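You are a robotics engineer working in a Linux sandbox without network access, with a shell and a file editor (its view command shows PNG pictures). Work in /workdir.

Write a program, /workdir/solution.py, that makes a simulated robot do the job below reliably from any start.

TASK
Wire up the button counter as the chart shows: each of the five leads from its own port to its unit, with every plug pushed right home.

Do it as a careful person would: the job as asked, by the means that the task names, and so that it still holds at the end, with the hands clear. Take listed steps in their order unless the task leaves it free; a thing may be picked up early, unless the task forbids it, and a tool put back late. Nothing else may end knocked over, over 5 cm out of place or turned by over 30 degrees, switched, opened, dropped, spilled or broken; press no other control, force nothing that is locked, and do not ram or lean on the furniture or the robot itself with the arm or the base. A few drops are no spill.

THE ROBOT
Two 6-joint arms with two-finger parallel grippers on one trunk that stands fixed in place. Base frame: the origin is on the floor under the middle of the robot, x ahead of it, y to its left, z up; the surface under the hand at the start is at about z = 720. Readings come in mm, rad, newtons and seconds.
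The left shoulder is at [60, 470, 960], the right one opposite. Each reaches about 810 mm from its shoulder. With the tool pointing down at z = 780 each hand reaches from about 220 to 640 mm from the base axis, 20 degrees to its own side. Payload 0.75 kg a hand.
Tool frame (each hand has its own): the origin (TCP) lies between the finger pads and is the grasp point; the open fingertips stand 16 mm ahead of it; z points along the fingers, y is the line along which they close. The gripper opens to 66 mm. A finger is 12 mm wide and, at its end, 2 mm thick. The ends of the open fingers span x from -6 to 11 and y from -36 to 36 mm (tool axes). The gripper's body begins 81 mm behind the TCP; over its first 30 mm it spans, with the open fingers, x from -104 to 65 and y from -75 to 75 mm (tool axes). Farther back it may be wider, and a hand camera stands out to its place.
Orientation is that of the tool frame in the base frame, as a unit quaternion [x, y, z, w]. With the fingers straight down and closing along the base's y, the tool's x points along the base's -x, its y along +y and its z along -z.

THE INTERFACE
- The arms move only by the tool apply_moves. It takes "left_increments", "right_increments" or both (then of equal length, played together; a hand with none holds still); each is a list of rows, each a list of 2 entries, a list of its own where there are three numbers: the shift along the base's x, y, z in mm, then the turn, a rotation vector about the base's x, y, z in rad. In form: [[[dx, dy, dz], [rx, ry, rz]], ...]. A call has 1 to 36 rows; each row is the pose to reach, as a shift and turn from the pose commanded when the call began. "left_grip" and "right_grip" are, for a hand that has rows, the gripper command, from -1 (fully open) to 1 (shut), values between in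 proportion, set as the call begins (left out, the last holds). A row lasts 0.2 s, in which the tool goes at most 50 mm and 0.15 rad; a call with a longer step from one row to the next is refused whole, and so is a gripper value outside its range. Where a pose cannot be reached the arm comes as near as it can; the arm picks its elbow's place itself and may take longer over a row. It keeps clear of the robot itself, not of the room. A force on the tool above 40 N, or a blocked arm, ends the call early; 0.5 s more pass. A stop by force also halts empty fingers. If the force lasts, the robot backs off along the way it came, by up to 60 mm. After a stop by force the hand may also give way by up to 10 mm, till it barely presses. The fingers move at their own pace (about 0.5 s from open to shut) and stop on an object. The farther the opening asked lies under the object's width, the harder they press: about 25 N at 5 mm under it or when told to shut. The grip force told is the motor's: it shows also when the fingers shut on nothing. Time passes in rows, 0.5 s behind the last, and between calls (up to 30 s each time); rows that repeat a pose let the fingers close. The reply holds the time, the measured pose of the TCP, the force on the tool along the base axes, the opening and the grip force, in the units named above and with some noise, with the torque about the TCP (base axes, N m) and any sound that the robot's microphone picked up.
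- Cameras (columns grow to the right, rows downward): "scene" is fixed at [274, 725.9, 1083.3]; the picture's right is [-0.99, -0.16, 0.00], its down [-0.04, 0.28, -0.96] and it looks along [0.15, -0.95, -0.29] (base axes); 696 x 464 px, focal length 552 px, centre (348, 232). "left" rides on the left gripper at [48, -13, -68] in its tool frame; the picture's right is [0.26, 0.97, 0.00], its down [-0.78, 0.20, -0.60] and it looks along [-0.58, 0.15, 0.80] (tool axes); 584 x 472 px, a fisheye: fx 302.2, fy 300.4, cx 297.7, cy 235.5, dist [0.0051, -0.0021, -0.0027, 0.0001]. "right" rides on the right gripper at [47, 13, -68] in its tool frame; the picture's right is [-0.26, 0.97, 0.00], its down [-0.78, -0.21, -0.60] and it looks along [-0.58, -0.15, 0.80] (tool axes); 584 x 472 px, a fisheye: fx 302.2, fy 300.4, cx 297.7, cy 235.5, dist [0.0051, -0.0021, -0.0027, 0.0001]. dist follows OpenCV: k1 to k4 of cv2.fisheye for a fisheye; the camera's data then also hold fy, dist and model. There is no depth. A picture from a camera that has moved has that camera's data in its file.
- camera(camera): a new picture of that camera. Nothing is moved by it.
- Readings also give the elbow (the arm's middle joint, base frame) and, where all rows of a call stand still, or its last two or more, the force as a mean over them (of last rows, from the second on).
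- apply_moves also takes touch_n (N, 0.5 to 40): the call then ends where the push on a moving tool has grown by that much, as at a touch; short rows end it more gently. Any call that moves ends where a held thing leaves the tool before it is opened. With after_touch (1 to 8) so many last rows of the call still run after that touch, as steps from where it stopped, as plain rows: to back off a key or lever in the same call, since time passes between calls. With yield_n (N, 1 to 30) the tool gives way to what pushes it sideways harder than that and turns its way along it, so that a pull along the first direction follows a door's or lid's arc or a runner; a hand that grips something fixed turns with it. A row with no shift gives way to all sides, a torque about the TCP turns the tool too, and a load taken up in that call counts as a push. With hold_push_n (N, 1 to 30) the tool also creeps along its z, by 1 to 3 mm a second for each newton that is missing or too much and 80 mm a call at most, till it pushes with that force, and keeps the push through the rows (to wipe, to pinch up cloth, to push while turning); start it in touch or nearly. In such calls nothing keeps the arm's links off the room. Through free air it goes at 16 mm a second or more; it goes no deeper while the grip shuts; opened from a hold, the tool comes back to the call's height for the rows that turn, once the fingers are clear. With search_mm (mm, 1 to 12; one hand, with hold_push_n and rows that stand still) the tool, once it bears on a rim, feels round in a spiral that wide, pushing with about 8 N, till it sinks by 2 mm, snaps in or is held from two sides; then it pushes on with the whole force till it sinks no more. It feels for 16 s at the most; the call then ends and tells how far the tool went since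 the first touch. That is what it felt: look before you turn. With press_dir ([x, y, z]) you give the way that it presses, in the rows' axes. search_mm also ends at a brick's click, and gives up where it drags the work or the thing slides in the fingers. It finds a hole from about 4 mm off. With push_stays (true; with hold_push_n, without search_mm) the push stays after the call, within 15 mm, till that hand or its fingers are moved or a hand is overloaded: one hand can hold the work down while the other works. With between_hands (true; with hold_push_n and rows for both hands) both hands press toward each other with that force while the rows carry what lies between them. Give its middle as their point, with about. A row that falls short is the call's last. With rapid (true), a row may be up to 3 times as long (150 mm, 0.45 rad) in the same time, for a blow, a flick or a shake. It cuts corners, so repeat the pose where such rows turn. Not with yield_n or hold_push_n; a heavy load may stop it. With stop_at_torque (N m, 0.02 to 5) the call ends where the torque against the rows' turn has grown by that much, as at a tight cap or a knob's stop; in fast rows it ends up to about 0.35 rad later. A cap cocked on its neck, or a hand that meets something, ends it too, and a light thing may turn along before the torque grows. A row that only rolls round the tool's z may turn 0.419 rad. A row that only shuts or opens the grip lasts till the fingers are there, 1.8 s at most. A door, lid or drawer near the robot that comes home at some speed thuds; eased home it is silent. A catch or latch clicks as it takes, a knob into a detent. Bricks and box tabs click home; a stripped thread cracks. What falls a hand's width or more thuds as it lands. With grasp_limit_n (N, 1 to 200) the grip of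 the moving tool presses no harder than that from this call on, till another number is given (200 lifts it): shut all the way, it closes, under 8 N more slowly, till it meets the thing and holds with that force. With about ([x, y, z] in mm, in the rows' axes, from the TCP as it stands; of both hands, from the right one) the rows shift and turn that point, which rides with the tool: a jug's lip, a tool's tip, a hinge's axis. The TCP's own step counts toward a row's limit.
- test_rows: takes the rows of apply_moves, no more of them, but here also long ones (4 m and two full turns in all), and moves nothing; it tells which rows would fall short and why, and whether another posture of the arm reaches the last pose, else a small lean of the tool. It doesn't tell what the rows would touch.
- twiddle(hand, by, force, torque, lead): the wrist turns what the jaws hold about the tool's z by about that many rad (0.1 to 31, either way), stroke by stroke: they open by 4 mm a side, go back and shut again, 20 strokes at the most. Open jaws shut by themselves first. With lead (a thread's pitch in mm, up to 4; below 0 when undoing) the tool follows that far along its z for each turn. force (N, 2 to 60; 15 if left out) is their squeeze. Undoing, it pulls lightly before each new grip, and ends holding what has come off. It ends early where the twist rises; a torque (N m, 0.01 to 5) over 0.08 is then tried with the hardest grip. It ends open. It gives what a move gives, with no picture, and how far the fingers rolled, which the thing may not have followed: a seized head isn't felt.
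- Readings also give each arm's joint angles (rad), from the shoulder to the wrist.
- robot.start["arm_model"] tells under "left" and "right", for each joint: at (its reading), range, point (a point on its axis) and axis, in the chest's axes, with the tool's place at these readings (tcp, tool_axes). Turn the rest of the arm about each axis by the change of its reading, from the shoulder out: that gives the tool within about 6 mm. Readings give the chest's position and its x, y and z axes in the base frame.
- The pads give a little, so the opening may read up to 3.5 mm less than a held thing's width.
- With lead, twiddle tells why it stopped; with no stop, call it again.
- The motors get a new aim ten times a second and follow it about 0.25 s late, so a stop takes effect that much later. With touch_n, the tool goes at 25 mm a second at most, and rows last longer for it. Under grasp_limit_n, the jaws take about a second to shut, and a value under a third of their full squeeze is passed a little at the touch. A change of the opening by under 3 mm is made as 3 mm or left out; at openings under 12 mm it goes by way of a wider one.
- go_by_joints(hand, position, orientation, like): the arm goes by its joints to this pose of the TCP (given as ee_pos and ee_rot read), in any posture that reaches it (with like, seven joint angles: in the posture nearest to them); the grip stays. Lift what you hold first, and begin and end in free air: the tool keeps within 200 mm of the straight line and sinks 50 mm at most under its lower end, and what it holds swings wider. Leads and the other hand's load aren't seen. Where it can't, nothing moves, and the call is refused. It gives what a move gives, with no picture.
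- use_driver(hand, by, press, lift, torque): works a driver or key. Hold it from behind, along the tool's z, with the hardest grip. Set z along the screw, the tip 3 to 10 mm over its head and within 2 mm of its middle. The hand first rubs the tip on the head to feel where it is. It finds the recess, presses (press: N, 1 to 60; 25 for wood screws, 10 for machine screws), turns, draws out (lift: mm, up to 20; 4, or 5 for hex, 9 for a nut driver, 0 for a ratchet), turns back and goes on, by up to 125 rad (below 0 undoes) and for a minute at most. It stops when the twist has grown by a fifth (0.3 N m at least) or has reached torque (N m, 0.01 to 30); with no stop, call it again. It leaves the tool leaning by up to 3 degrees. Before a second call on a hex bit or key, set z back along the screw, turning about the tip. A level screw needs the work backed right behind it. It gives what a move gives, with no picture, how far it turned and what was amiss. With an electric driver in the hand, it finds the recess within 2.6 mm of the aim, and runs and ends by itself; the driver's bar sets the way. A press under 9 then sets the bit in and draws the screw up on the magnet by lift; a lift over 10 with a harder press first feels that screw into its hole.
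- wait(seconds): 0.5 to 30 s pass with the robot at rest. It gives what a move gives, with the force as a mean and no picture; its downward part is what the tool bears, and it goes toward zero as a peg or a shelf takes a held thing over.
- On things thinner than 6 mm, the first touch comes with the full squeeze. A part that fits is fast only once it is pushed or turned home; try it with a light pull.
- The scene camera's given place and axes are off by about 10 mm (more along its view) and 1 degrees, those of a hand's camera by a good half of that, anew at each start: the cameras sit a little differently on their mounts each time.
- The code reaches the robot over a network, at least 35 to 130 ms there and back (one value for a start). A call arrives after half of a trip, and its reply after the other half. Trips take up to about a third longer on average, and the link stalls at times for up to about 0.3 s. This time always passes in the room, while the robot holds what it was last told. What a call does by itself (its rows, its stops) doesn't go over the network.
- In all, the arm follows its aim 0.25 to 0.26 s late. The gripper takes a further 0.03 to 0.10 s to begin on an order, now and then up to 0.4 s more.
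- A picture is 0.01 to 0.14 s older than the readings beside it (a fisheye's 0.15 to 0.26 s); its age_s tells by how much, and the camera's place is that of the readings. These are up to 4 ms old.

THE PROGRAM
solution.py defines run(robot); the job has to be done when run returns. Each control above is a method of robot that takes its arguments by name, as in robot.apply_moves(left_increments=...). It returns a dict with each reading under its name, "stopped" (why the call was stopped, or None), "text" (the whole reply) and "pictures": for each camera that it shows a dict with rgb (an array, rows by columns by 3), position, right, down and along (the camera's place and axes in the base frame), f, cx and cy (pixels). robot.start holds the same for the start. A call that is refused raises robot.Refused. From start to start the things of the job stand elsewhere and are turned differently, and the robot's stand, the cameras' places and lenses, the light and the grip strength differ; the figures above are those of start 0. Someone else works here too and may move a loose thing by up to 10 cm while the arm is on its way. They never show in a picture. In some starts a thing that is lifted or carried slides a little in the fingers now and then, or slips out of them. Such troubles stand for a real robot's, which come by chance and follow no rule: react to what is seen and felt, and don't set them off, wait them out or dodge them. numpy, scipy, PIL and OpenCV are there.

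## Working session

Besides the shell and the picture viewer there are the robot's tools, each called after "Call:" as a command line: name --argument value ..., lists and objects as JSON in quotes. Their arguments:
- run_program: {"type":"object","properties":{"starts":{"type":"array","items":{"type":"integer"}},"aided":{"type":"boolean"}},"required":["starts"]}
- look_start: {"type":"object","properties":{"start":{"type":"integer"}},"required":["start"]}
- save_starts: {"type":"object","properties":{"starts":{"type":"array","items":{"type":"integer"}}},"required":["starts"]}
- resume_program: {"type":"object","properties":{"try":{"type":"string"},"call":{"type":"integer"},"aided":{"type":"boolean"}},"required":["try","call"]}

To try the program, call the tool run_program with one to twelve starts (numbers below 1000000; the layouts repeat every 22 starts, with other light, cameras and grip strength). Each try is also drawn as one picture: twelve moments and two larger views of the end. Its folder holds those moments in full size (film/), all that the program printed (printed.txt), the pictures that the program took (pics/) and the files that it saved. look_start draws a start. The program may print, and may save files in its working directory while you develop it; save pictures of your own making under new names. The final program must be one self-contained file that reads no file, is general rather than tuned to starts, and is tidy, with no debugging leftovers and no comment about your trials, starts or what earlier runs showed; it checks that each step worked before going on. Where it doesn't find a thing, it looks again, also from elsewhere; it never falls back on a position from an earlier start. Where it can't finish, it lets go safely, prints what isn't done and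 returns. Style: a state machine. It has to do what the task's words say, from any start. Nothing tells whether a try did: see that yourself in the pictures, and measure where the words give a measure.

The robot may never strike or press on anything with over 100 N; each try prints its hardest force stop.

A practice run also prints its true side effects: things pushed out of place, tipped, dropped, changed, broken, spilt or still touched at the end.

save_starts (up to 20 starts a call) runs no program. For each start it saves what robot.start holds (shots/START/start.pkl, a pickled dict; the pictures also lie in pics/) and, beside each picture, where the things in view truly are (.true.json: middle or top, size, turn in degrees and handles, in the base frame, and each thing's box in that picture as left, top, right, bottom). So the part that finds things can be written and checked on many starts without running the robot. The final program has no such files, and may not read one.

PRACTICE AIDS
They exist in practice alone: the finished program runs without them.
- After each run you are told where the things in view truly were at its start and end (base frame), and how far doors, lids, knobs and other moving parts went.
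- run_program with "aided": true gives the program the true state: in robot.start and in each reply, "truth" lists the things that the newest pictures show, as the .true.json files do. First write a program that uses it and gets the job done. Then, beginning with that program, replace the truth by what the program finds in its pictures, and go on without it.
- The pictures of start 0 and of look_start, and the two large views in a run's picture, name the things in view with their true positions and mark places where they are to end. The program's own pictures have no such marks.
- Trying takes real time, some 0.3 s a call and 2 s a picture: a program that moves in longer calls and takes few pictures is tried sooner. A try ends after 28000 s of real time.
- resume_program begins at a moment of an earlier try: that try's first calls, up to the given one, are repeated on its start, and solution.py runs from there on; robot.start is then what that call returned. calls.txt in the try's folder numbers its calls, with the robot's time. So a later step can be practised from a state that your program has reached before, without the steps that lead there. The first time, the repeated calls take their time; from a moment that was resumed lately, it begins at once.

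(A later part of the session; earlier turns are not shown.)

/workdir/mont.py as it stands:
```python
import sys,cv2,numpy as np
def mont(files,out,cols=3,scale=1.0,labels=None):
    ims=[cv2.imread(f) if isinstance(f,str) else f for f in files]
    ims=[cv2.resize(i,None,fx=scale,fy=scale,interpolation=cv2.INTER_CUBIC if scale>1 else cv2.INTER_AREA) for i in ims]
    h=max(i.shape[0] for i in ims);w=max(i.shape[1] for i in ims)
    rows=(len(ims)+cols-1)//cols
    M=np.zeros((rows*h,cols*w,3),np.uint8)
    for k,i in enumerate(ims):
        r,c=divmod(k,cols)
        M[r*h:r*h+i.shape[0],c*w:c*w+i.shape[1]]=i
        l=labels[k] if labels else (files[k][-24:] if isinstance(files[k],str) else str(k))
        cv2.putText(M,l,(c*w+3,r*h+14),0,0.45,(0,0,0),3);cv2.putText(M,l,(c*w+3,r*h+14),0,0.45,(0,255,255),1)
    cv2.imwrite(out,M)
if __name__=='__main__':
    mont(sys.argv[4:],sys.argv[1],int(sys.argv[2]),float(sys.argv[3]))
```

View /workdir/tmp/m1.png

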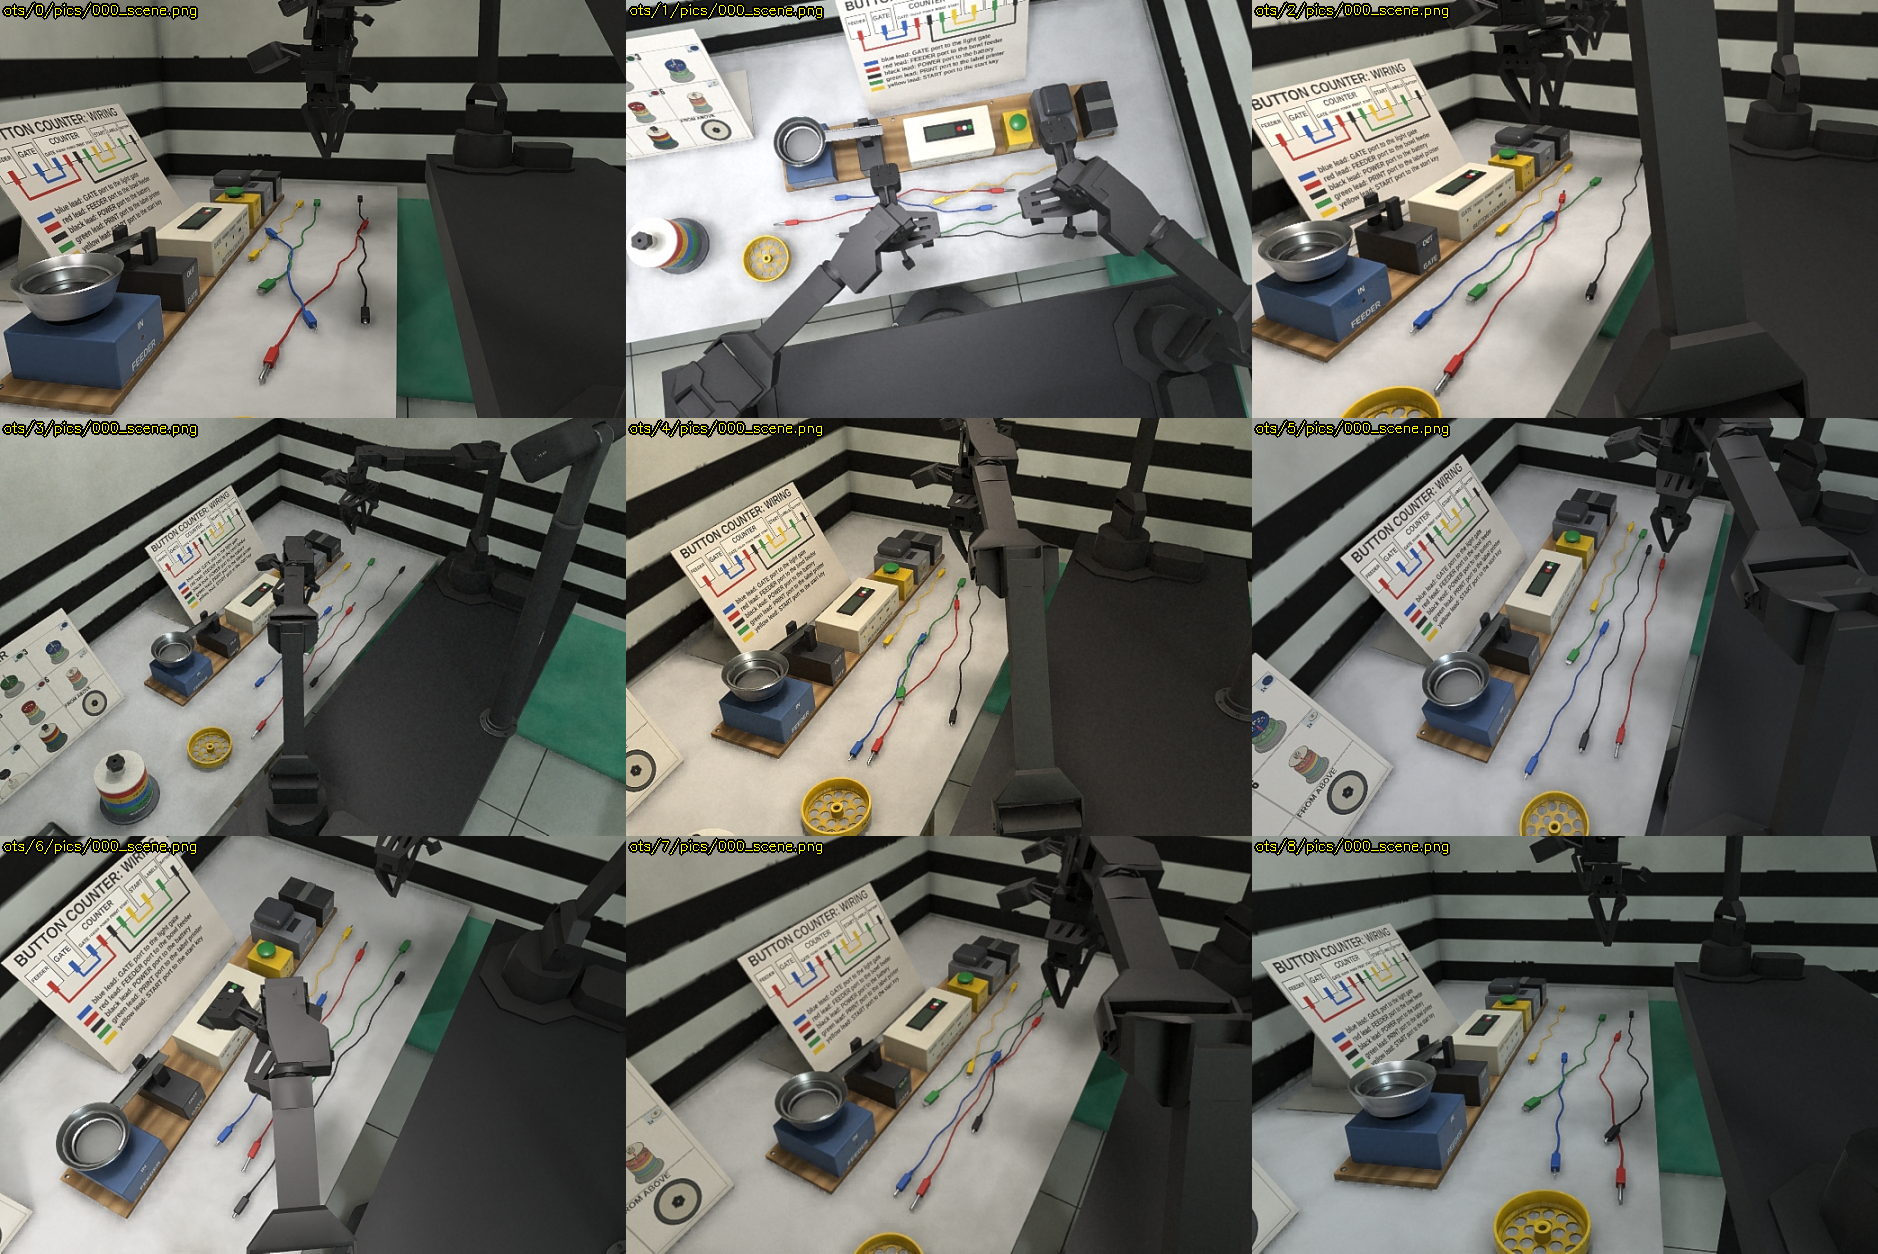

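View /workdir/tmp/m2.png

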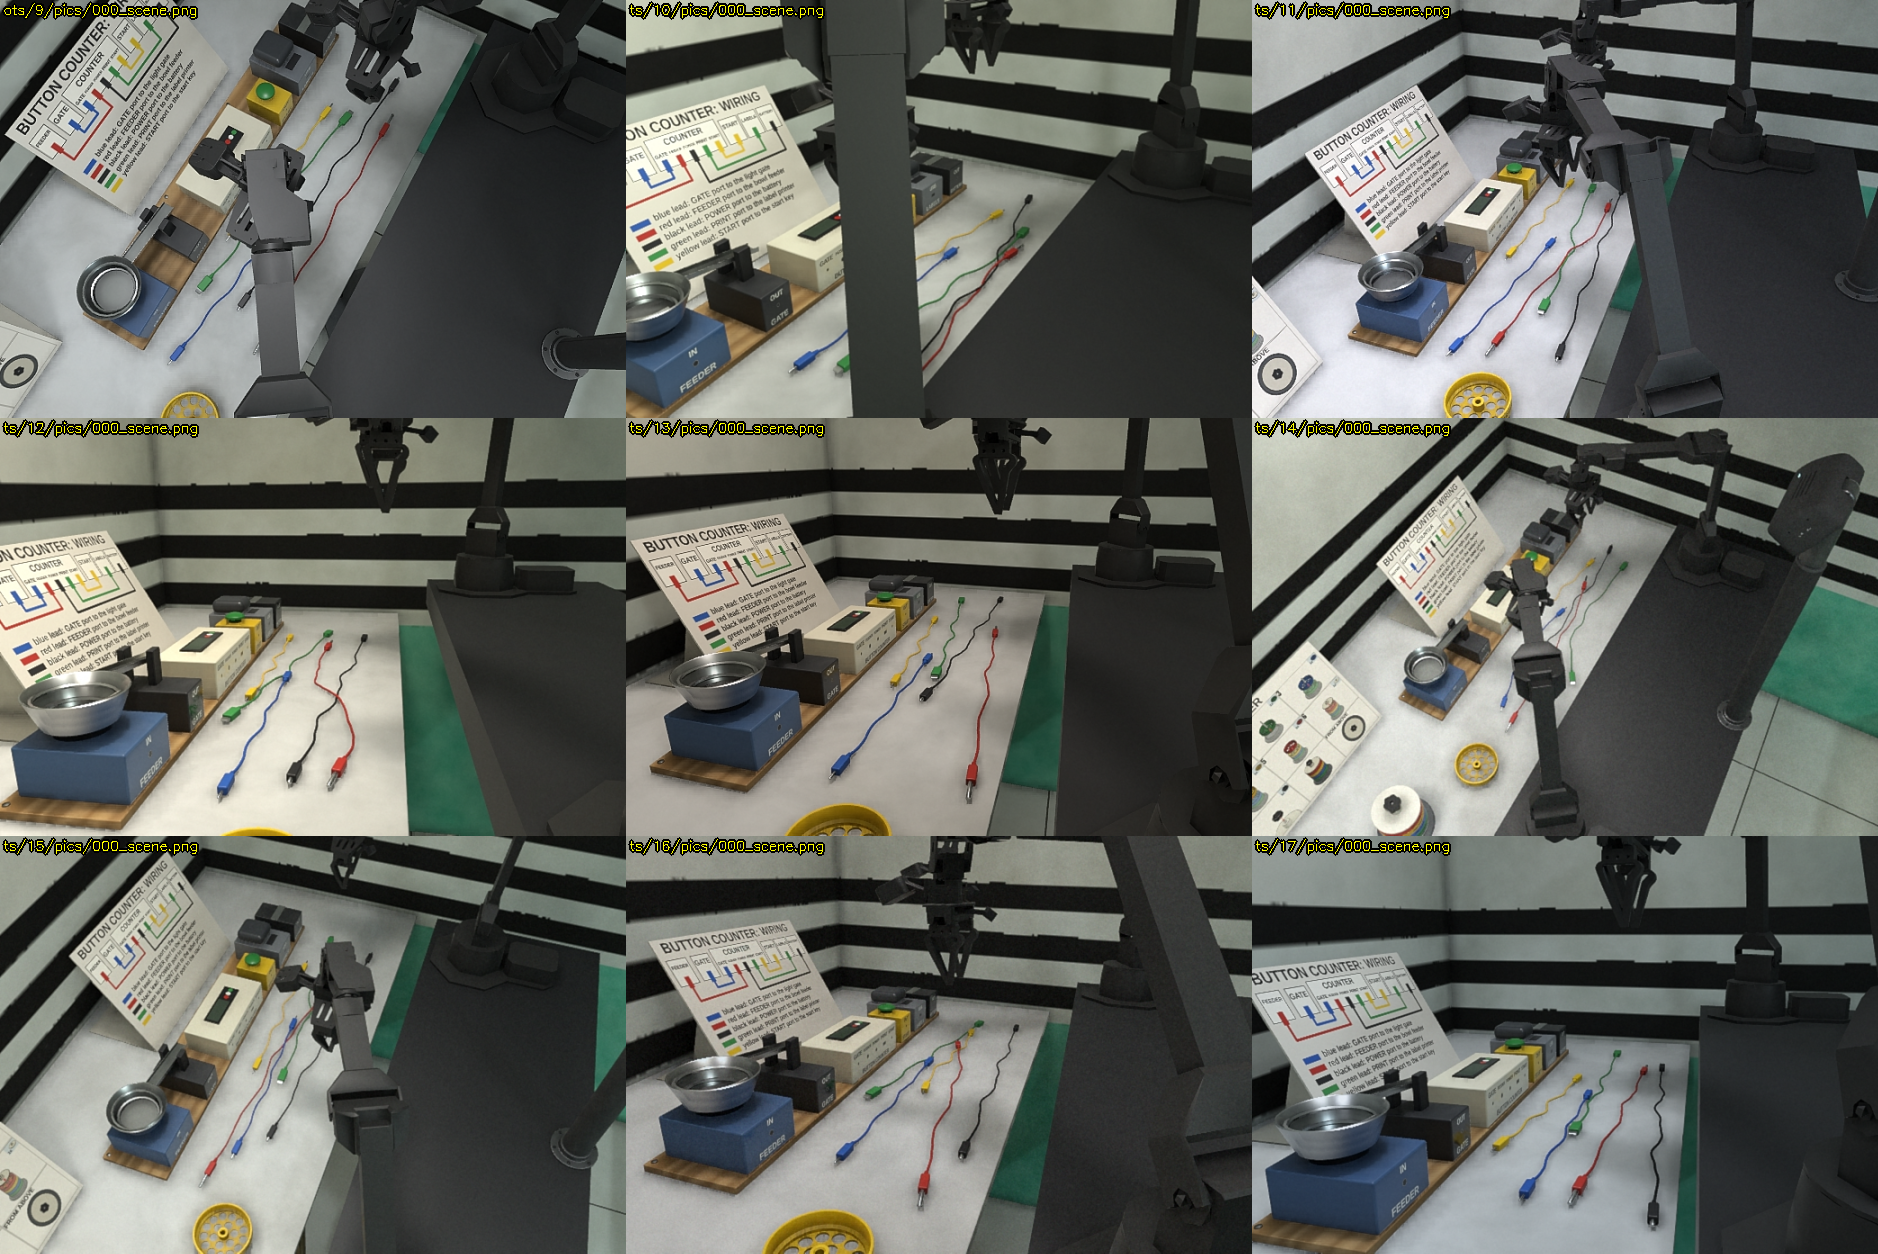

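```bash
cd /workdir; python3 mont.py tmp/m3.png 3 1.0 shots/{0,1,2}/pics/000_left.png shots/{0,1,2}/pics/000_right.png; python3 - <<'E'
import json,pickle
for s in range(24):
    T={}
    for c in ['scene','left','right']:
        for t in json.load(open(f'shots/{s}/pics/000_{c}.true.json'))['things']:
            T[(t['name'],tuple(t['centre']))]=t
    d=pickle.load(open(f'shots/{s}/start.pkl','rb'))
    print(s,d['left_ee_pos'],d['right_ee_pos'],d['chest position'])
    print('   ',' | '.join(f"{t['name'][:5]} {int(t['centre'][0])},{int(t['centre'][1])},{int(t['centre'][2])} y{int(t['yaw'])} t{t['tilt']}" for t in T.values() if 'yaw' in t))
E
```

```text
0 [350.2, 35.9, 966.7] [369.8, -250.3, 1061.1] [-0.0, -0.0, 959.8]
    blue  369,107,726 y52 t90 | blue  509,-228,730 y171 t95 | red p 401,214,726 y-2 t90 | red p 318,-327,728 y174 t90 | black 293,79,726 y5 t90 | black 343,-526,726 y-175 t90 | green 456,8,726 y-16 t90 | green 449,-476,726 y-174 t90 | yello 513,-111,726 y-4 t90 | yello 490,-462,726 y176 t90 | new s 387,390,733 y-90 t0
1 [349.3, 43.8, 995.1] [348.5, -231.3, 1081.4] [-0.1, -0.2, 959.9]
    blue  507,194,726 y-6 t90 | blue  417,-164,726 y178 t90 | red p 466,332,726 y-3 t90 | red p 453,-209,726 y171 t90 | black 411,195,726 y-10 t90 | black 306,-404,726 y170 t90 | green 370,31,727 y6 t88 | green 383,-455,726 y-180 t90 | yello 455,-49,726 y10 t88 | yello 499,-398,726 y-173 t90 | new s 387,390,733 y-90 t0
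2 [342.6, 86.1, 1024.8] [439.5, -338.4, 1035.0] [-0.0, 0.1, 960.2]
    blue  481,210,726 y3 t90 | blue  447,-159,729 y171 t89 | red p 386,280,726 y5 t90 | red p 463,-261,726 y-162 t87 | black 283,47,726 y8 t90 | black 364,-555,726 y-172 t90 | green 445,117,726 y-4 t90 | green 426,-368,726 y175 t90 | yello 509,-74,726 y1 t90 | yello 518,-426,726 y-179 t90 | new s 387,390,733 y-90 t0
3 [349.6, 44.0, 967.6] [338.6, -245.6, 1077.1] [-0.1, -0.1, 960.0]
    blue  422,142,726 y0 t90 | blue  424,-230,726 y-180 t90 | red p 323,271,726 y5 t90 | red p 367,-276,726 y-175 t90 | black 292,55,726 y3 t90 | black 323,-551,726 y-177 t90 | green 375,-49,726 y7 t90 | green 435,-532,726 y-173 t90 | yello 499,-114,726 y-1 t90 | yello 495,-466,726 y179 t90 | new s 387,390,733 y-90 t0
4 [289.3, 14.2, 1053.9] [350.9, -271.5, 1071.3] [-0.2, -0.2, 960.3]
    blue  424,256,726 y0 t90 | blue  446,-115,726 y-176 t90 | red p 391,244,726 y5 t90 | red p 425,-295,726 y-160 t90 | black 289,107,726 y12 t90 | black 413,-488,726 y-168 t90 | green 411,85,729 y20 t93 | green 447,-394,726 y-175 t90 | yello 517,-74,726 y0 t90 | yello 517,-426,726 y-180 t90
5 [277.6, 82.5, 1085.0] [315.6, -160.0, 1054.9] [-0.0, -0.1, 960.0]
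    blue  417,354,726 y-4 t90 | blue  394,-17,726 y176 t90 | red p 283,249,726 y4 t90 | red p 320,-297,726 y-176 t90 | black 344,273,726 y2 t90 | black 366,-334,726 y-178 t90 | green 433,87,726 y-9 t90 | green 399,-399,726 y176 t90 | yello 438,-71,726 y2 t90 | yello 440,-423,726 y-179 t90
6 [352.0, 7.6, 966.4] [347.8, -379.7, 1049.7] [0.2, 0.0, 960.0]
    blue  476,66,726 y-8 t90 | blue  453,-304,726 y-180 t90 | red p 409,75,726 y2 t90 | red p 432,-472,726 y-178 t90 | black 378,163,726 y-5 t90 | black 322,-442,726 y175 t90 | green 386,-50,726 y-5 t90 | green 347,-535,726 y175 t90 | yello 488,-164,726 y0 t90 | yello 489,-516,726 y-180 t90 | new s 387,340,733 y-90 t0
7 [287.6, 28.7, 1043.9] [352.0, -225.6, 1025.1] [-0.0, 0.2, 960.1]
    blue  451,251,726 y-1 t90 | blue  443,-121,726 y178 t90 | red p 416,251,726 y3 t90 | red p 408,-295,726 y177 t90 | black 398,73,726 y5 t90 | black 444,-530,726 y-176 t90 | green 507,56,726 y-7 t90 | green 423,-422,726 y166 t88 | yello 475,-56,727 y14 t87 | yello 516,-405,726 y-174 t90
8 [342.9, 85.9, 1028.1] [412.2, -309.1, 1072.4] [0.1, 0.1, 959.9]
    blue  395,253,726 y6 t90 | blue  436,-117,726 y-174 t90 | red p 300,283,726 y1 t90 | red p 325,-259,726 y172 t90 | black 317,168,728 y-26 t84 | black 296,-425,726 y179 t90 | green 463,88,726 y-25 t90 | green 372,-386,726 y175 t90 | yello 504,-100,726 y-2 t90 | yello 491,-451,726 y178 t90 | new s 387,390,733 y-90 t0
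9 [345.7, 73.7, 1021.2] [298.8, -190.3, 1083.6] [-0.1, 0.2, 960.0]
    blue  432,348,726 y-8 t90 | blue  379,-20,726 y172 t90 | red p 295,239,726 y-1 t90 | red p 285,-309,726 y179 t90 | black 367,191,726 y-5 t90 | black 317,-415,726 y175 t90 | green 458,200,726 y-10 t90 | green 377,-281,726 y170 t90 | yello 465,75,726 y-7 t90 | yello 425,-275,726 y173 t90
10 [340.4, 92.8, 968.5] [351.7, -226.4, 1078.0] [-0.0, -0.0, 960.2]
    blue  412,190,726 y-5 t90 | blue  377,-181,726 y175 t90 | red p 235,302,726 y8 t90 | red p 276,-242,726 y171 t87 | black 274,120,726 y9 t90 | black 341,-480,726 y-173 t90 | green 357,158,726 y-7 t90 | green 291,-323,726 y179 t90 | yello 442,-31,726 y-12 t90 | yello 371,-375,726 y168 t90 | new s 337,440,733 y-90 t0
11 [350.5, 39.6, 998.9] [396.5, -262.8, 1037.3] [0.0, 0.0, 959.9]
    blue  488,280,726 y-9 t90 | blue  430,-88,726 y171 t90 | red p 421,248,726 y-6 t90 | red p 344,-291,726 y-177 t90 | black 297,230,726 y3 t90 | black 329,-377,726 y-177 t90 | green 369,121,726 y1 t90 | green 409,-362,726 y-178 t90 | yello 504,-21,726 y-5 t90 | yello 475,-372,726 y175 t90 | new s 387,390,733 y-90 t0
12 [280.8, 69.7, 1052.7] [320.2, -269.0, 1083.2] [0.1, -0.0, 960.1]
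    blue  460,235,726 y0 t90 | blue  459,-137,726 y179 t90 | red p 332,188,726 y-11 t90 | red p 404,-340,726 y175 t90 | black 384,197,726 y-5 t90 | black 329,-408,726 y175 t90 | green 512,41,726 y-11 t90 | green 418,-437,726 y169 t90 | yello 504,-41,726 y-2 t90 | yello 503,-393,726 y-180 t90
13 [284.1, 53.5, 1054.0] [346.8, -233.1, 1091.7] [0.0, -0.1, 960.0]
    blue  455,252,726 y-1 t90 | blue  447,-120,726 y179 t90 | red p 281,234,726 y6 t90 | red p 339,-311,726 y-174 t90 | black 404,29,726 y-6 t90 | black 368,-577,726 y177 t90 | green 411,-59,726 y5 t90 | green 475,-542,726 y-172 t90 | yello 475,-6,726 y4 t90 | yello 501,-357,726 y-176 t90
14 [347.3, 60.7, 967.7] [368.9, -274.0, 1045.3] [0.0, 0.1, 960.0]
    blue  374,197,726 y15 t90 | blue  385,-168,726 y166 t90 | red p 324,237,726 y4 t90 | red p 372,-308,726 y-164 t89 | black 361,116,726 y-2 t90 | black 366,-488,726 y-173 t90 | green 243,31,726 y32 t90 | green 291,-438,726 y175 t90 | yello 464,-58,726 y-11 t90 | yello 397,-403,726 y169 t90 | new s 337,390,733 y-90 t0
15 [287.2, -15.7, 967.3] [394.5, -449.0, 1019.7] [-0.1, -0.1, 959.9]
    blue  440,160,726 y-1 t90 | blue  447,-212,727 y-177 t87 | red p 472,231,726 y-4 t90 | red p 409,-311,726 y164 t88 | black 383,98,726 y-5 t90 | black 332,-508,726 y175 t90 | green 415,-52,726 y3 t90 | green 456,-537,726 y-175 t90 | yello 484,-61,726 y1 t90 | yello 490,-413,726 y-179 t90 | new s 387,340,733 y-90 t0
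16 [351.1, 30.5, 967.2] [461.1, -322.6, 990.9] [-0.0, 0.1, 960.0]
    blue  461,201,726 y-1 t90 | blue  456,-171,726 y179 t90 | red p 326,241,726 y12 t90 | red p 427,-296,727 y-162 t84 | black 298,135,726 y2 t90 | black 315,-473,726 y-178 t90 | green 504,7,726 y-10 t90 | green 416,-472,726 y170 t90 | yello 421,-45,726 y10 t90 | yello 418,-395,726 y-175 t90 | new s 387,390,733 y-90 t0
17 [277.4, 84.2, 1058.7] [312.5, -165.7, 1088.3] [-0.1, 0.1, 960.0]
    blue  380,210,726 y0 t90 | blue  380,-162,726 y180 t90 | red p 319,195,726 y-3 t90 | red p 291,-353,726 y177 t90 | black 223,227,726 y3 t90 | black 255,-379,726 y-177 t90 | green 366,6,726 y1 t90 | green 372,-481,726 y-179 t90 | yello 462,91,726 y-6 t90 | yello 423,-259,726 y174 t90
18 [286.9, 29.9, 1047.6] [376.6, -329.3, 1016.7] [0.2, 0.3, 959.9]
    blue  507,191,726 y0 t90 | blue  509,-181,726 y-180 t90 | red p 302,261,726 y6 t90 | red p 356,-285,726 y-176 t90 | black 362,90,726 y0 t90 | black 367,-518,726 y-180 t90 | green 467,87,726 y9 t90 | green 433,-394,726 y174 t90 | yello 408,59,726 y13 t90 | yello 494,-282,726 y-162 t88
19 [351.8, 15.1, 966.3] [411.8, -303.8, 1043.7] [0.0, -0.1, 959.9]
    blue  459,222,726 y-9 t90 | blue  379,-141,726 y164 t90 | red p 348,181,726 y-5 t90 | red p 272,-356,726 y169 t90 | black 274,121,726 y8 t90 | black 358,-479,726 y-172 t90 | green 449,76,726 y-7 t90 | green 372,-404,726 y171 t90 | yello 409,17,726 y7 t90 | yello 427,-334,726 y178 t90 | new s 337,390,733 y-90 t0
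20 [344.0, 81.8, 1029.4] [389.9, -280.4, 1077.4] [-0.0, -0.1, 959.8]
    blue  489,258,726 y-4 t90 | blue  433,-108,726 y159 t90 | red p 398,272,726 y4 t90 | red p 405,-274,726 y172 t90 | black 305,149,726 y3 t90 | black 340,-457,726 y-177 t90 | green 510,109,726 y-10 t90 | green 422,-370,726 y168 t90 | yello 454,57,726 y1 t90 | yello 470,-294,726 y-177 t90
21 [350.4, 40.3, 990.3] [347.3, -231.9, 1074.8] [-0.0, 0.2, 960.0]
    blue  462,261,726 y-2 t90 | blue  448,-110,726 y178 t90 | red p 291,248,726 y4 t90 | red p 328,-299,726 y-176 t90 | black 406,103,726 y1 t88 | black 322,-494,726 y173 t90 | green 379,179,726 y8 t90 | green 401,-304,726 y172 t90 | yello 467,-39,726 y-7 t90 | yello 426,-389,726 y175 t90 | new s 387,390,733 y-90 t0
22 [343.5, 78.3, 967.7] [298.4, -190.7, 1084.2] [0.0, -0.0, 960.0]
    blue  369,107,726 y52 t90 | blue  509,-228,730 y171 t95 | red p 401,214,726 y-2 t90 | red p 318,-327,728 y174 t90 | black 293,79,726 y5 t90 | black 343,-526,726 y-175 t90 | green 456,8,726 y-16 t90 | green 449,-476,726 y-174 t90 | yello 513,-111,726 y-4 t90 | yello 490,-462,726 y176 t90 | new s 387,390,733 y-90 t0
23 [344.2, 74.1, 1004.1] [335.4, -301.4, 1085.6] [-0.0, 0.1, 960.0]
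    blue  507,194,726 y-6 t90 | blue  417,-163,726 y178 t90 | red p 466,332,726 y-3 t90 | red p 453,-209,726 y171 t90 | black 411,195,726 y-10 t90 | black 306,-404,726 y170 t90 | green 370,31,727 y6 t88 | green 383,-455,726 y-180 t90 | yello 455,-49,726 y10 t88 | yello 499,-398,726 y-173 t90 | new s 387,390,733 y-90 t0
```

View /workdir/tmp/m3.png

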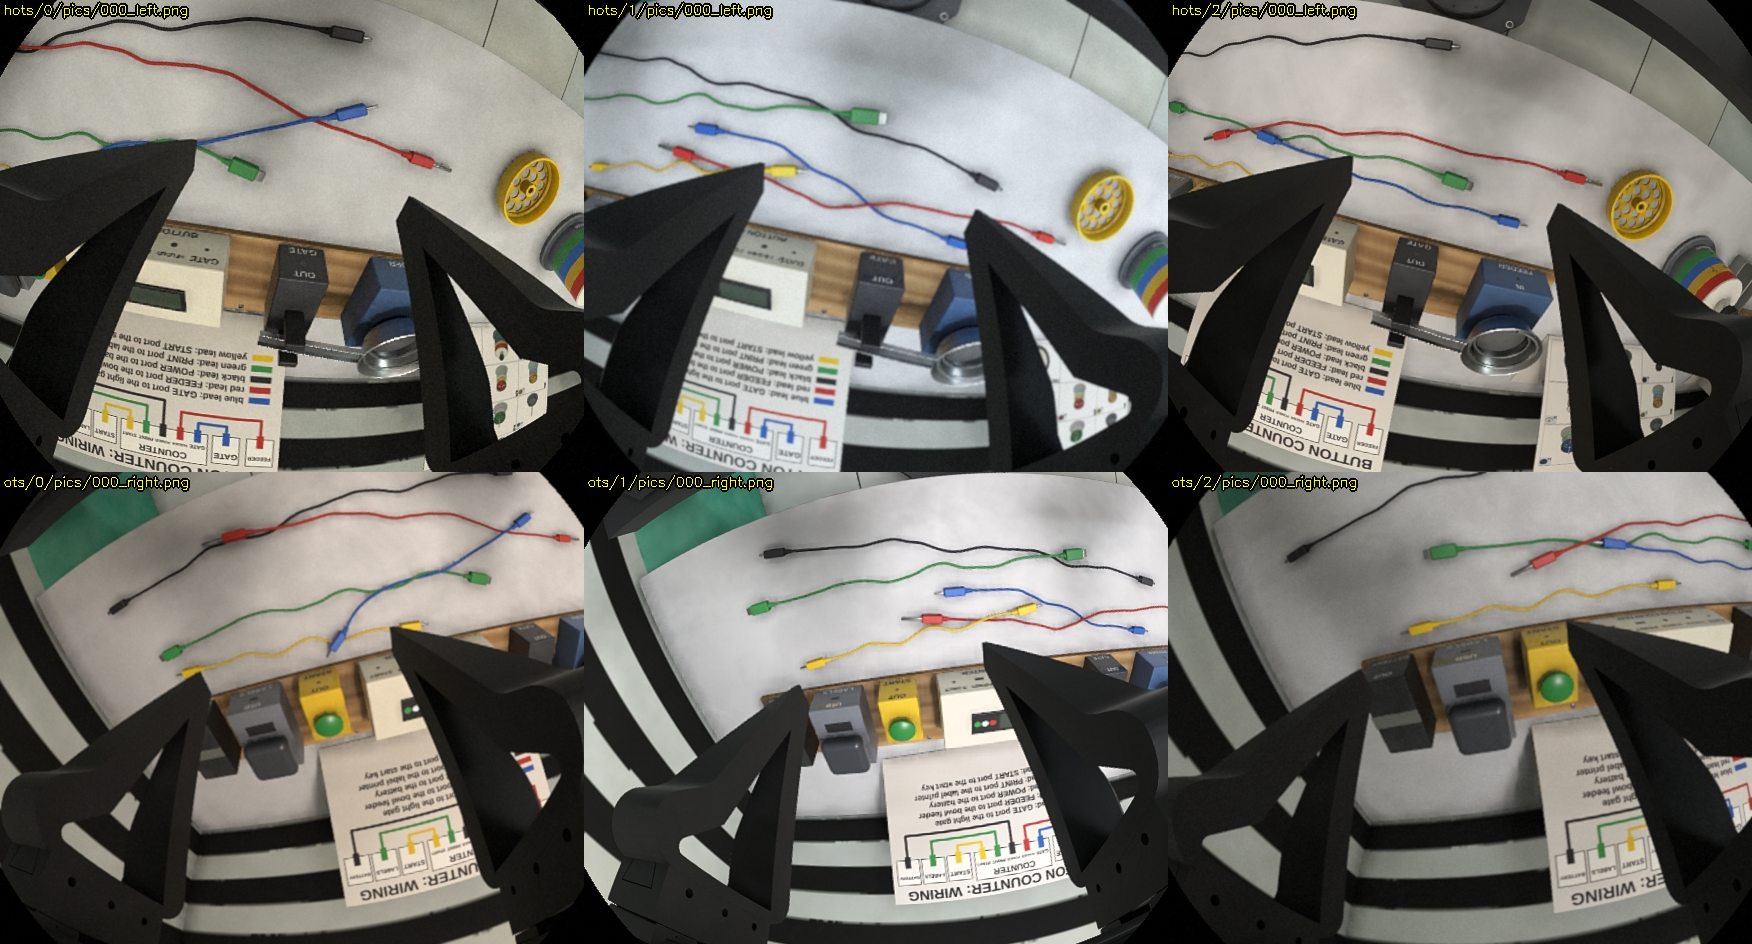

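```bash
cd /workdir; cat > kin.py <<'E'
import numpy as np, pickle
from scipy.spatial.transform import Rotation as Ro
class Kin:
    def __init__(s,model,chest=(0,0,960)):
        idx=[0,1,3,4,5,6]
        s.at=np.array(model['at'])[idx]; s.rng=np.array(model['range'])[idx]
        s.pt=np.array(model['point'])[idx]+chest; s.ax=np.array(model['axis'])[idx]
        s.ax/=np.linalg.norm(s.ax,axis=1)[:,None]
        s.tcp=np.array(model['tcp'])+chest; s.R=Ro.from_matrix(np.array(model['tool_axes']).T).as_matrix()
    def fk(s,q,jac=False):
        R=np.eye(3);t=np.zeros(3);P=[];A=[]
        for i in range(6):
            P.append(R@s.pt[i]+t);A.append(R@s.ax[i])
            Ri=Ro.from_rotvec(s.ax[i]*(q[i]-s.at[i])).as_matrix()
            t=R@(s.pt[i]-Ri@s.pt[i])+t;R=R@Ri
        p=R@s.tcp+t;Rt=R@s.R
        if jac:
            J=np.array([np.r_[np.cross(a,p-c),a] for a,c in zip(A,P)]).T
            return p,Rt,J,P
        return p,Rt
    def ik(s,p,R,q=None):
        q=s.at.copy() if q is None else q.copy()
        for it in range(100):
            pp,RR,J,_=s.fk(q,True)
            e=np.r_[p-pp,200*Ro.from_matrix(R@RR.T).as_rotvec()]
            if np.linalg.norm(e)<0.05:break
            J[3:]*=200
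            dq=np.linalg.solve(J.T@J+100*np.eye(6),J.T@e)
            dq*=min(1,0.3/np.abs(dq).max())
            q=np.clip(q+dq,s.rng[:,0],s.rng[:,1])
        return q,np.linalg.norm(e)
def tool(yaw,lean):
    return Ro.from_euler('z',yaw,degrees=True).as_matrix()@Ro.from_euler('y',-lean,degrees=True).as_matrix()@np.diag([-1.,1,-1])
if __name__=='__main__':
    d=pickle.load(open('shots/0/start.pkl','rb'))
    np.set_printoptions(precision=2,suppress=True,linewidth=200)
    for h in ['left','right']:
        K=Kin(d['arm_model'][h])
        print(h,K.pt,np.linalg.norm(np.diff(K.pt,axis=0),axis=1),np.linalg.norm(K.tcp-K.pt[4]))
    print(tool(0,30))
    for h,ys in [('left',[250,140,50,0,-50,-100]),('right',[50,0,-50,-100,-200,-300,-400])]:
        K=Kin(d['arm_model'][h])
        for y in ys:
            for lean in [0,15,25,35,45]:
                q,e=K.ik(np.array([535,y,770.]),tool(0,lean))
                print(h,y,lean,q,round(e,1))
E
python3 kin.py
```

```text
left [[  60.   470.   912. ]
 [  60.   470.   960. ]
 [ 186.5  280.9 1164.5]
 [ 297.7  114.7 1165.8]
 [ 353.3   31.6 1166.4]
 [ 351.6   33.9 1061.7]] [ 48.   305.91 199.97  99.99 104.74] 199.77034314432163
right [[  60.  -470.   911.9]
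 [  60.  -470.   960. ]
 [ 128.6 -421.3 1254.1]
 [ 291.6 -305.6 1258.6]
 [ 373.2 -247.8 1260.8]
 [ 371.4 -249.1 1156.1]] [ 48.1  305.9  199.94 100.02 104.72] 199.74168318105268
[[-0.87  0.    0.5 ]
 [ 0.    1.    0.  ]
 [-0.5   0.   -0.87]]
left 250 0 [0.43 0.83 1.25 0.   1.06 0.43] 0.0
left 250 15 [ 0.48  0.71  1.52 -0.19  0.68  0.61] 0.0
left 250 25 [ 0.51  0.67  1.67 -0.48  0.47  0.91] 0.0
left 250 35 [ 0.55  0.65  1.79 -1.09  0.34  1.53] 0.0
left 250 45 [ 0.58  0.66  1.88 -1.8   0.41  2.26] 0.0
left 140 0 [0.61 1.06 0.8  0.   1.28 0.61] 0.0
left 140 15 [ 0.66  0.89  1.16 -0.21  0.89  0.77] 0.0
left 140 25 [ 0.7   0.83  1.33 -0.44  0.69  1.  ] 0.0
left 140 35 [ 0.74  0.81  1.46 -0.82  0.56  1.38] 0.0
left 140 45 [ 0.78  0.81  1.55 -1.29  0.54  1.86] 0.0
left 50 0 [0.72 1.22 0.03 0.   1.65 0.72] 51.2
left 50 15 [ 0.78  1.19  0.55 -0.2   1.22  0.83] 0.0
left 50 25 [ 0.82  1.07  0.85 -0.39  0.95  1.  ] 0.0
left 50 35 [ 0.86  1.01  1.03 -0.66  0.79  1.26] 0.0
left 50 45 [ 0.9   0.99  1.15 -1.    0.72  1.59] 0.0
left 0 0 [0.78 1.11 0.41 0.   1.41 0.78] 125.5
left 0 15 [ 0.84  1.22  0.13 -0.19  1.41  0.84] 46.4
left 0 25 [ 0.88  1.22  0.28 -0.35  1.24  0.94] 87.5
left 0 35 [ 0.92  1.21  0.61 -0.57  1.    1.15] 0.0
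left 0 45 [ 0.95  1.16  0.8  -0.86  0.87  1.42] 0.0
left -50 0 [0.83 1.1  0.34 0.   1.42 0.83] 162.5
left -50 15 [ 0.89  1.12  0.38 -0.2   1.25  0.92] 150.0
left -50 25 [ 0.93  1.15  0.43 -0.36  1.14  1.01] 146.7
left -50 35 [ 0.96  1.22  0.06 -0.51  1.24  1.03] 81.7
left -50 45 [ 1.    1.22  0.29 -0.74  1.08  1.23] 143.7
left -100 0 [0.88 1.1  0.33 0.   1.37 0.88] 180.4
left -100 15 [ 0.93  1.1   0.33 -0.2   1.25  0.96] 180.6
left -100 25 [ 0.97  1.12  0.34 -0.36  1.16  1.03] 186.6
left -100 35 [ 1.01  1.13  0.38 -0.54  1.08  1.15] 191.9
left -100 45 [ 1.04  1.17  0.44 -0.76  0.99  1.31] 194.9
right 50 0 [0.83 1.22 0.03 0.   1.57 0.83] 143.9
right 50 15 [ 0.89  1.22  0.03 -0.19  1.43  0.88] 130.4
right 50 25 [ 0.93  1.22  0.08 -0.34  1.32  0.95] 106.6
right 50 35 [ 0.96  1.22  0.44 -0.55  1.07  1.14] 162.2
right 50 45 [ 1.    1.22  0.03 -0.66  1.34  1.02] 198.9
right 0 0 [0.78 1.22 0.03 0.   1.61 0.78] 118.1
right 0 15 [ 0.84  1.22  0.07 -0.19  1.44  0.84] 45.5
right 0 25 [ 0.88  1.22  0.28 -0.35  1.24  0.94] 87.5
right 0 35 [ 0.92  1.21  0.61 -0.57  1.    1.15] 0.0
right 0 45 [ 0.95  1.16  0.8  -0.86  0.87  1.42] 0.0
right -50 0 [0.72 1.22 0.03 0.   1.65 0.72] 51.2
right -50 15 [ 0.78  1.19  0.55 -0.2   1.22  0.83] 0.0
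right -50 25 [ 0.82  1.07  0.85 -0.39  0.95  1.  ] 0.0
right -50 35 [ 0.86  1.01  1.03 -0.66  0.79  1.26] 0.0
right -50 45 [ 0.9   0.99  1.15 -1.    0.72  1.59] 0.0
right -100 0 [0.66 1.22 0.42 0.   1.47 0.66] 16.2
right -100 15 [ 0.72  0.99  0.96 -0.2   1.    0.81] 0.0
right -100 25 [ 0.76  0.92  1.15 -0.42  0.79  1.01] 0.0
right -100 35 [ 0.8   0.88  1.29 -0.74  0.65  1.33] 0.0
right -100 45 [ 0.84  0.88  1.39 -1.15  0.61  1.74] 0.0
right -200 0 [0.52 0.92 1.09 0.   1.14 0.52] 0.0
right -200 15 [ 0.57  0.78  1.38 -0.2   0.76  0.7 ] 0.0
right -200 25 [ 0.6   0.73  1.54 -0.47  0.56  0.97] 0.0
right -200 35 [ 0.64  0.71  1.66 -0.95  0.43  1.46] 0.0
right -200 45 [ 0.68  0.72  1.75 -1.55  0.46  2.07] 0.0
right -300 0 [0.34 0.78 1.37 0.   1.   0.34] 0.0
right -300 15 [ 0.38  0.66  1.63 -0.17  0.61  0.51] 0.0
right -300 25 [ 0.41  0.61  1.78 -0.47  0.38  0.81] 0.0
right -300 35 [ 0.44  0.6   1.9  -1.27  0.26  1.63] 0.0
right -300 45 [ 0.47  0.62  1.99 -2.09  0.38  2.47] 0.0
right -400 0 [0.15 0.71 1.51 0.   0.93 0.15] 0.0
right -400 15 [ 0.16  0.59  1.76 -0.08  0.53  0.23] 0.0
right -400 25 [ 0.18  0.55  1.91 -0.29  0.26  0.44] 0.0
right -400 35 [ 0.19  0.54  2.03 -1.86  0.11  2.02] 0.0
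right -400 45 [ 0.21  0.56  2.13 -2.71  0.36  2.88] 0.0
```

```bash
cd /workdir; cat > solution.py <<'E'
import numpy as np, pickle, os, sys
from scipy.spatial.transform import Rotation as Ro
LOG=[]
def tool(yaw,lean,roll=0):
    return Ro.from_euler('ZYX',[yaw,-lean,roll],degrees=True).as_matrix()@np.diag([-1.,1,-1])
class H:
    def __init__(s,robot): s.r=robot; s.last=robot.start
    def pose(s,h): return np.array(s.last[h+'_ee_pos'],float),Ro.from_quat(s.last[h+'_ee_rot']).as_matrix()
    def rel(s,h,d,rv=(0,0,0),n=None,hold=1,**kw):
        d=np.array(d,float);rv=np.array(rv,float)
        if n is None: n=int(max(1,np.ceil(max(np.linalg.norm(d)/30,np.linalg.norm(rv)/0.1))))
        rows=[[list(d*(i+1)/n),list(rv*(i+1)/n)] for i in range(n)]
        rows+= [rows[-1]]*hold
        s.last=s.r.apply_moves(**{h+'_increments':rows},**kw); return s.last
    def go(s,h,p,R,it=1,**kw):
        for i in range(it):
            p0,R0=s.pose(h)
            s.rel(h,np.array(p)-p0,Ro.from_matrix(R@R0.T).as_rotvec(),**kw)
            p0,R0=s.pose(h)
            print(h,'go',np.round(p),'err',np.round(p0-p,1),np.round(np.degrees(Ro.from_matrix(R0@R.T).as_rotvec()),1),s.last['stopped'],s.last[h+'_force'],list(s.last.get('pictures',{})))
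    def pic(s,c):
        r=s.r.camera(camera=c); LOG.append((c,dict(s.last),r)); return r
def run(robot):
    print(os.getcwd(),os.listdir('.'),os.path.exists('/workdir/kin.py'),sys.version)
    print(robot.start.keys())
    a=H(robot)
    a.go('left',[420,200,900],tool(0,20),2)
    print(a.last['text']); print(a.last.keys())
    r=a.pic('left'); print(r['text'],r.keys())
    for y in [250,150,50]:
        a.go('left',[470,y,800],tool(0,30),2); a.pic('left')
    a.go('left',[400,250,900],tool(0,20))
    a.go('right',[420,-200,900],tool(0,20),1); a.pic('right')
    for y in [-50,-150,-250,-350,-420]:
        a.go('right',[470,y,800],tool(0,25),2); a.pic('right')
    a.pic('scene')
    pickle.dump(LOG,open('log.pkl','wb'))
E
```

```text
(no output)
```

Call:
run_program --starts '[2]' --aided true

```text
start 2: the program ran to its end; ended at 30 s after 31 calls; force stops 0; side effects: none; picture: runs/004_start2/film.png
truly, at the start (base frame, mm): blue lead middle [474.0, 24.0, 723.0]; blue plug middle [481.0, 210.0, 726.0], turned 3.0 degrees; blue plug middle [447.0, -159.0, 729.0], turned 171.0 degrees; red lead middle [414.0, 7.0, 723.0]; red plug middle [386.0, 280.0, 726.0], turned 5.0 degrees; red plug middle [463.0, -261.0, 726.0], turned -162.0 degrees; black lead middle [323.0, -254.0, 722.0]; black plug middle [283.0, 47.0, 726.0], turned 8.0 degrees; black plug middle [364.0, -555.0, 726.0], turned -172.0 degrees; green lead middle [441.0, -126.0, 722.0]; green plug middle [445.0, 117.0, 726.0], turned -4.0 degrees; green plug middle [426.0, -368.0, 726.0], turned 175.0 degrees; yellow lead middle [514.0, -250.0, 722.0]; yellow plug middle [509.0, -74.0, 726.0], turned 1.0 degrees; yellow plug middle [518.0, -426.0, 726.0], turned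 -179.0 degrees; new sieve middle [387.0, 390.0, 733.0], turned -90.0 degrees
truly, at the end (base frame, mm): blue lead middle [474.0, 24.0, 723.0]; blue plug middle [481.0, 210.0, 726.0], turned 3.0 degrees; blue plug middle [447.0, -159.0, 729.0], turned 171.0 degrees; red lead middle [414.0, 7.0, 723.0]; red plug middle [386.0, 280.0, 726.0], turned 5.0 degrees; red plug middle [463.0, -261.0, 726.0], turned -162.0 degrees; black lead middle [323.0, -254.0, 722.0]; black plug middle [283.0, 47.0, 726.0], turned 8.0 degrees; black plug middle [364.0, -555.0, 726.0], turned -172.0 degrees; green lead middle [441.0, -126.0, 722.0]; green plug middle [445.0, 117.0, 726.0], turned -4.0 degrees; green plug middle [426.0, -368.0, 726.0], turned 175.0 degrees; yellow lead middle [514.0, -250.0, 722.0]; yellow plug middle [509.0, -74.0, 726.0], turned 1.0 degrees; yellow plug middle [518.0, -426.0, 726.0], turned -179.0 degrees; new sieve middle [387.0, 390.0, 733.0], turned -90.0 degrees
_pos: [439.6, -338.3, 1035.1]
right_ee_rot: [-0.002, 1.0, -0.003, -0.01]
right_force: [-1.0, -0.8, -1.0]
right_torque: [0.0, -0.08, -0.01]
right_grip_width: 66.0
right_grasp_force: 0.0
right_joint angles: [0.333, 0.159, 0.0, 1.454, 0.0, 1.552, 0.33]
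right_elbow: [160.0, -434.9, 1246.9]
left joints allow a turn about the tool's z of: [4.014, -2.094]
chest position: [-0.0, 0.1, 960.2]
chest axes: [[1.0, 0.0, 0.0], [0.0, 1.0, 0.0], [0.0, 0.0, 1.0]]
dict_keys(['stopped', 'text', 'time', 'left_ee_pos', 'left_ee_rot', 'left_force', 'left_torque', 'left_grip_width', 'left_grasp_force', 'left_joint angles', 'left_elbow', 'right_ee_pos', 'right_ee_rot', 'right_force', 'right_torque', 'right_grip_width', 'right_grasp_force', 'right_joint angles', 'right_elbow', "left joints allow a turn about the tool's z of", 'chest position', 'chest axes', 'truth', 'pictures'])
taken dict_keys(['stopped', 'text', 'taken', 'truth', 'pictures'])
left go [470 250 800] err [ 1.  -4.7  9.9] [-0.7 -0.9 -0.5] None [-0.2, -0.8, 2.3] []
left go [470 250 800] err [ 0.6 -1.   1.2] [-0.4 -0.4  0.1] None [1.3, -1.0, 2.1] []
left go [470 150 800] err [-3.7  8.3 -5.4] [0.6 0.7 0.4] None [-3.7, 4.5, 1.9] []
left go [470 150 800] err [ 2.4  1.1 -0.5] [-0.  -0.   0.6] None [-4.2, 4.2, 1.7] []
left go [470  50 800] err [ 1.  -0.9 -3.8] [ 0.1 -0.  -0.1] None [-4.2, 5.3, 1.2] []
left go [470  50 800] err [ 1.  -1.4 -3.8] [ 0.1 -0.  -0.2] None [1.2, -1.5, -1.4] []
left go [400 250 900] err [-1.  -7.1  4.9] [-0.2  0.2 -0.2] None [3.9, -3.8, -0.6] []
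right go [ 420 -200  900] err [-1.3 -2.   3.7] [ 0.  -0.7 -0.1] None [0.6, -0.1, 2.2] []
right go [470 -50 800] err [-1.9 -5.6 -7. ] [-0.7  0.6  0.1] None [-4.1, -5.7, 0.4] []
right go [470 -50 800] err [ 1.   0.  -1.3] [-0.2  0.  -0.2] None [-3.0, -4.8, 0.7] []
right go [ 470 -150  800] err [-3.3  4.5 -5.9] [-0.3  0.5  0.2] None [3.9, 3.5, -1.7] []
right go [ 470 -150  800] err [ 0.8  1.  -0.3] [-0.  -0.2  0.1] None [3.7, 3.9, -3.2] []
right go [ 470 -250  800] err [-0.4  2.4  2.4] [0.4 0.2 0.1] None [3.0, 3.1, -3.3] []
right go [ 470 -250  800] err [ 0.1 -0.4  1.5] [ 0.1 -0.2  0.4] None [4.2, 2.9, -1.8] []
right go [ 470 -350  800] err [ 0.8 -1.3  1.7] [ 0.2 -0.1 -0.4] None [4.3, 1.2, -2.7] []
right go [ 470 -350  800] err [ 0.4 -1.   1.5] [ 0.   0.  -0.2] None [2.2, 0.7, -2.0] []
right go [ 470 -420  800] err [-0.9  3.1 -0.3] [ 0.5  0.  -0. ] None [4.5, 1.3, -3.6] []
right go [ 470 -420  800] err [-0.2  1.5  0.3] [-0.2 -0.2  0.5] None [4.2, 1.1, -3.2] []
```

```bash
cd /workdir; ls runs/004_start2 runs/004_start2/pics; head -c 1500 runs/004_start2/printed.txt; head -5 runs/004_start2/calls.txt | cut -c1-300; python3 mont.py tmp/m.png 3 1.1 $(ls runs/004_start2/pics/*.png | grep -v 000_ | head -10 | tail -9)
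```

```text
runs/004_start2:
calls.txt
film
film.png
log.pkl
pics
printed.txt
solution.py

runs/004_start2/pics:
000_left.json
000_left.png
000_right.json
000_right.png
000_scene.json
000_scene.png
003_left.json
003_left.png
007_left.json
007_left.png
010_left.json
010_left.png
014_left.json
014_left.png
018_right.json
018_right.png
021_right.json
021_right.png
025_right.json
025_right.png
028_right.json
028_right.png
032_right.json
032_right.png
035_right.json
035_right.png
036_scene.json
036_scene.png
/workdir/runs/004_start2 ['.link', 'solution.py', 'printed.txt', 'pics'] True 3.13.15 (main, Aug  5 2026, 12:25:43) [GCC 15.3.0]
dict_keys(['stopped', 'text', 'time', 'left_ee_pos', 'left_ee_rot', 'left_force', 'left_torque', 'left_grip_width', 'left_grasp_force', 'left_joint angles', 'left_elbow', 'right_ee_pos', 'right_ee_rot', 'right_force', 'right_torque', 'right_grip_width', 'right_grasp_force', 'right_joint angles', 'right_elbow', 'chest position', 'chest axes', 'truth', 'pictures', 'arm_model'])
left go [420 200 900] err [-2.7  0.8 -1.6] [-0.1  0.7 -0.5] None [5.0, -3.8, -0.2] []
left go [420 200 900] err [-0.9  2.7 -0.9] [ 0.3 -0.   0.1] None [0.2, 0.0, -2.3] []
time: 3.2
left_ee_pos: [419.1, 202.7, 899.1]
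left_ee_rot: [0.0, 0.985, 0.003, 0.174]
left_force: [0.2, 0.0, -2.3]
left_torque: [-0.06, -0.03, 0.0]
left_grip_width: 66.0
left_grasp_force: 0.1
left_joint angles: [0.745, 0.26, 0.0, 1.826, -0.326, 0.826, 0.937]
left_elbow: [159.0, 378.8, 1235.0]
right_ee_pos: [439.6, -338.3, 1035.1]
right_ee_rot: [-0.002, 1.0, -0.003, -0.01]
right_force: [-1.0, -0.8, -1.0]
right_torque: [0.0, -0.08, -0.01]
right_grip_width: 66.0
right_grasp_force: 0.0
right_joint angles: [0.333, 0.159, 0.0, 1.454, 0.0, 1.552, 0.33]
right_elbow: [160.0, -434.9, 1246.9]
left joints allow a turn about the tool's z of: [4.014, -2.094]
chest position: [-0.0, 0.1, 960.2]
chest axes: [[1.0, 0.0, 0.0], [0.0, 1.0, 0.0], [0.0, 0.0, 1.0]]
dict_keys(['stopped', 'text', 'time', 'left_ee_pos', 'left_ee_rot', 'l1 2.2 s apply_moves
2 3.2 s apply_moves
3 3.3 s camera
4 5.0 s apply_moves
5 6.0 s apply_moves
```

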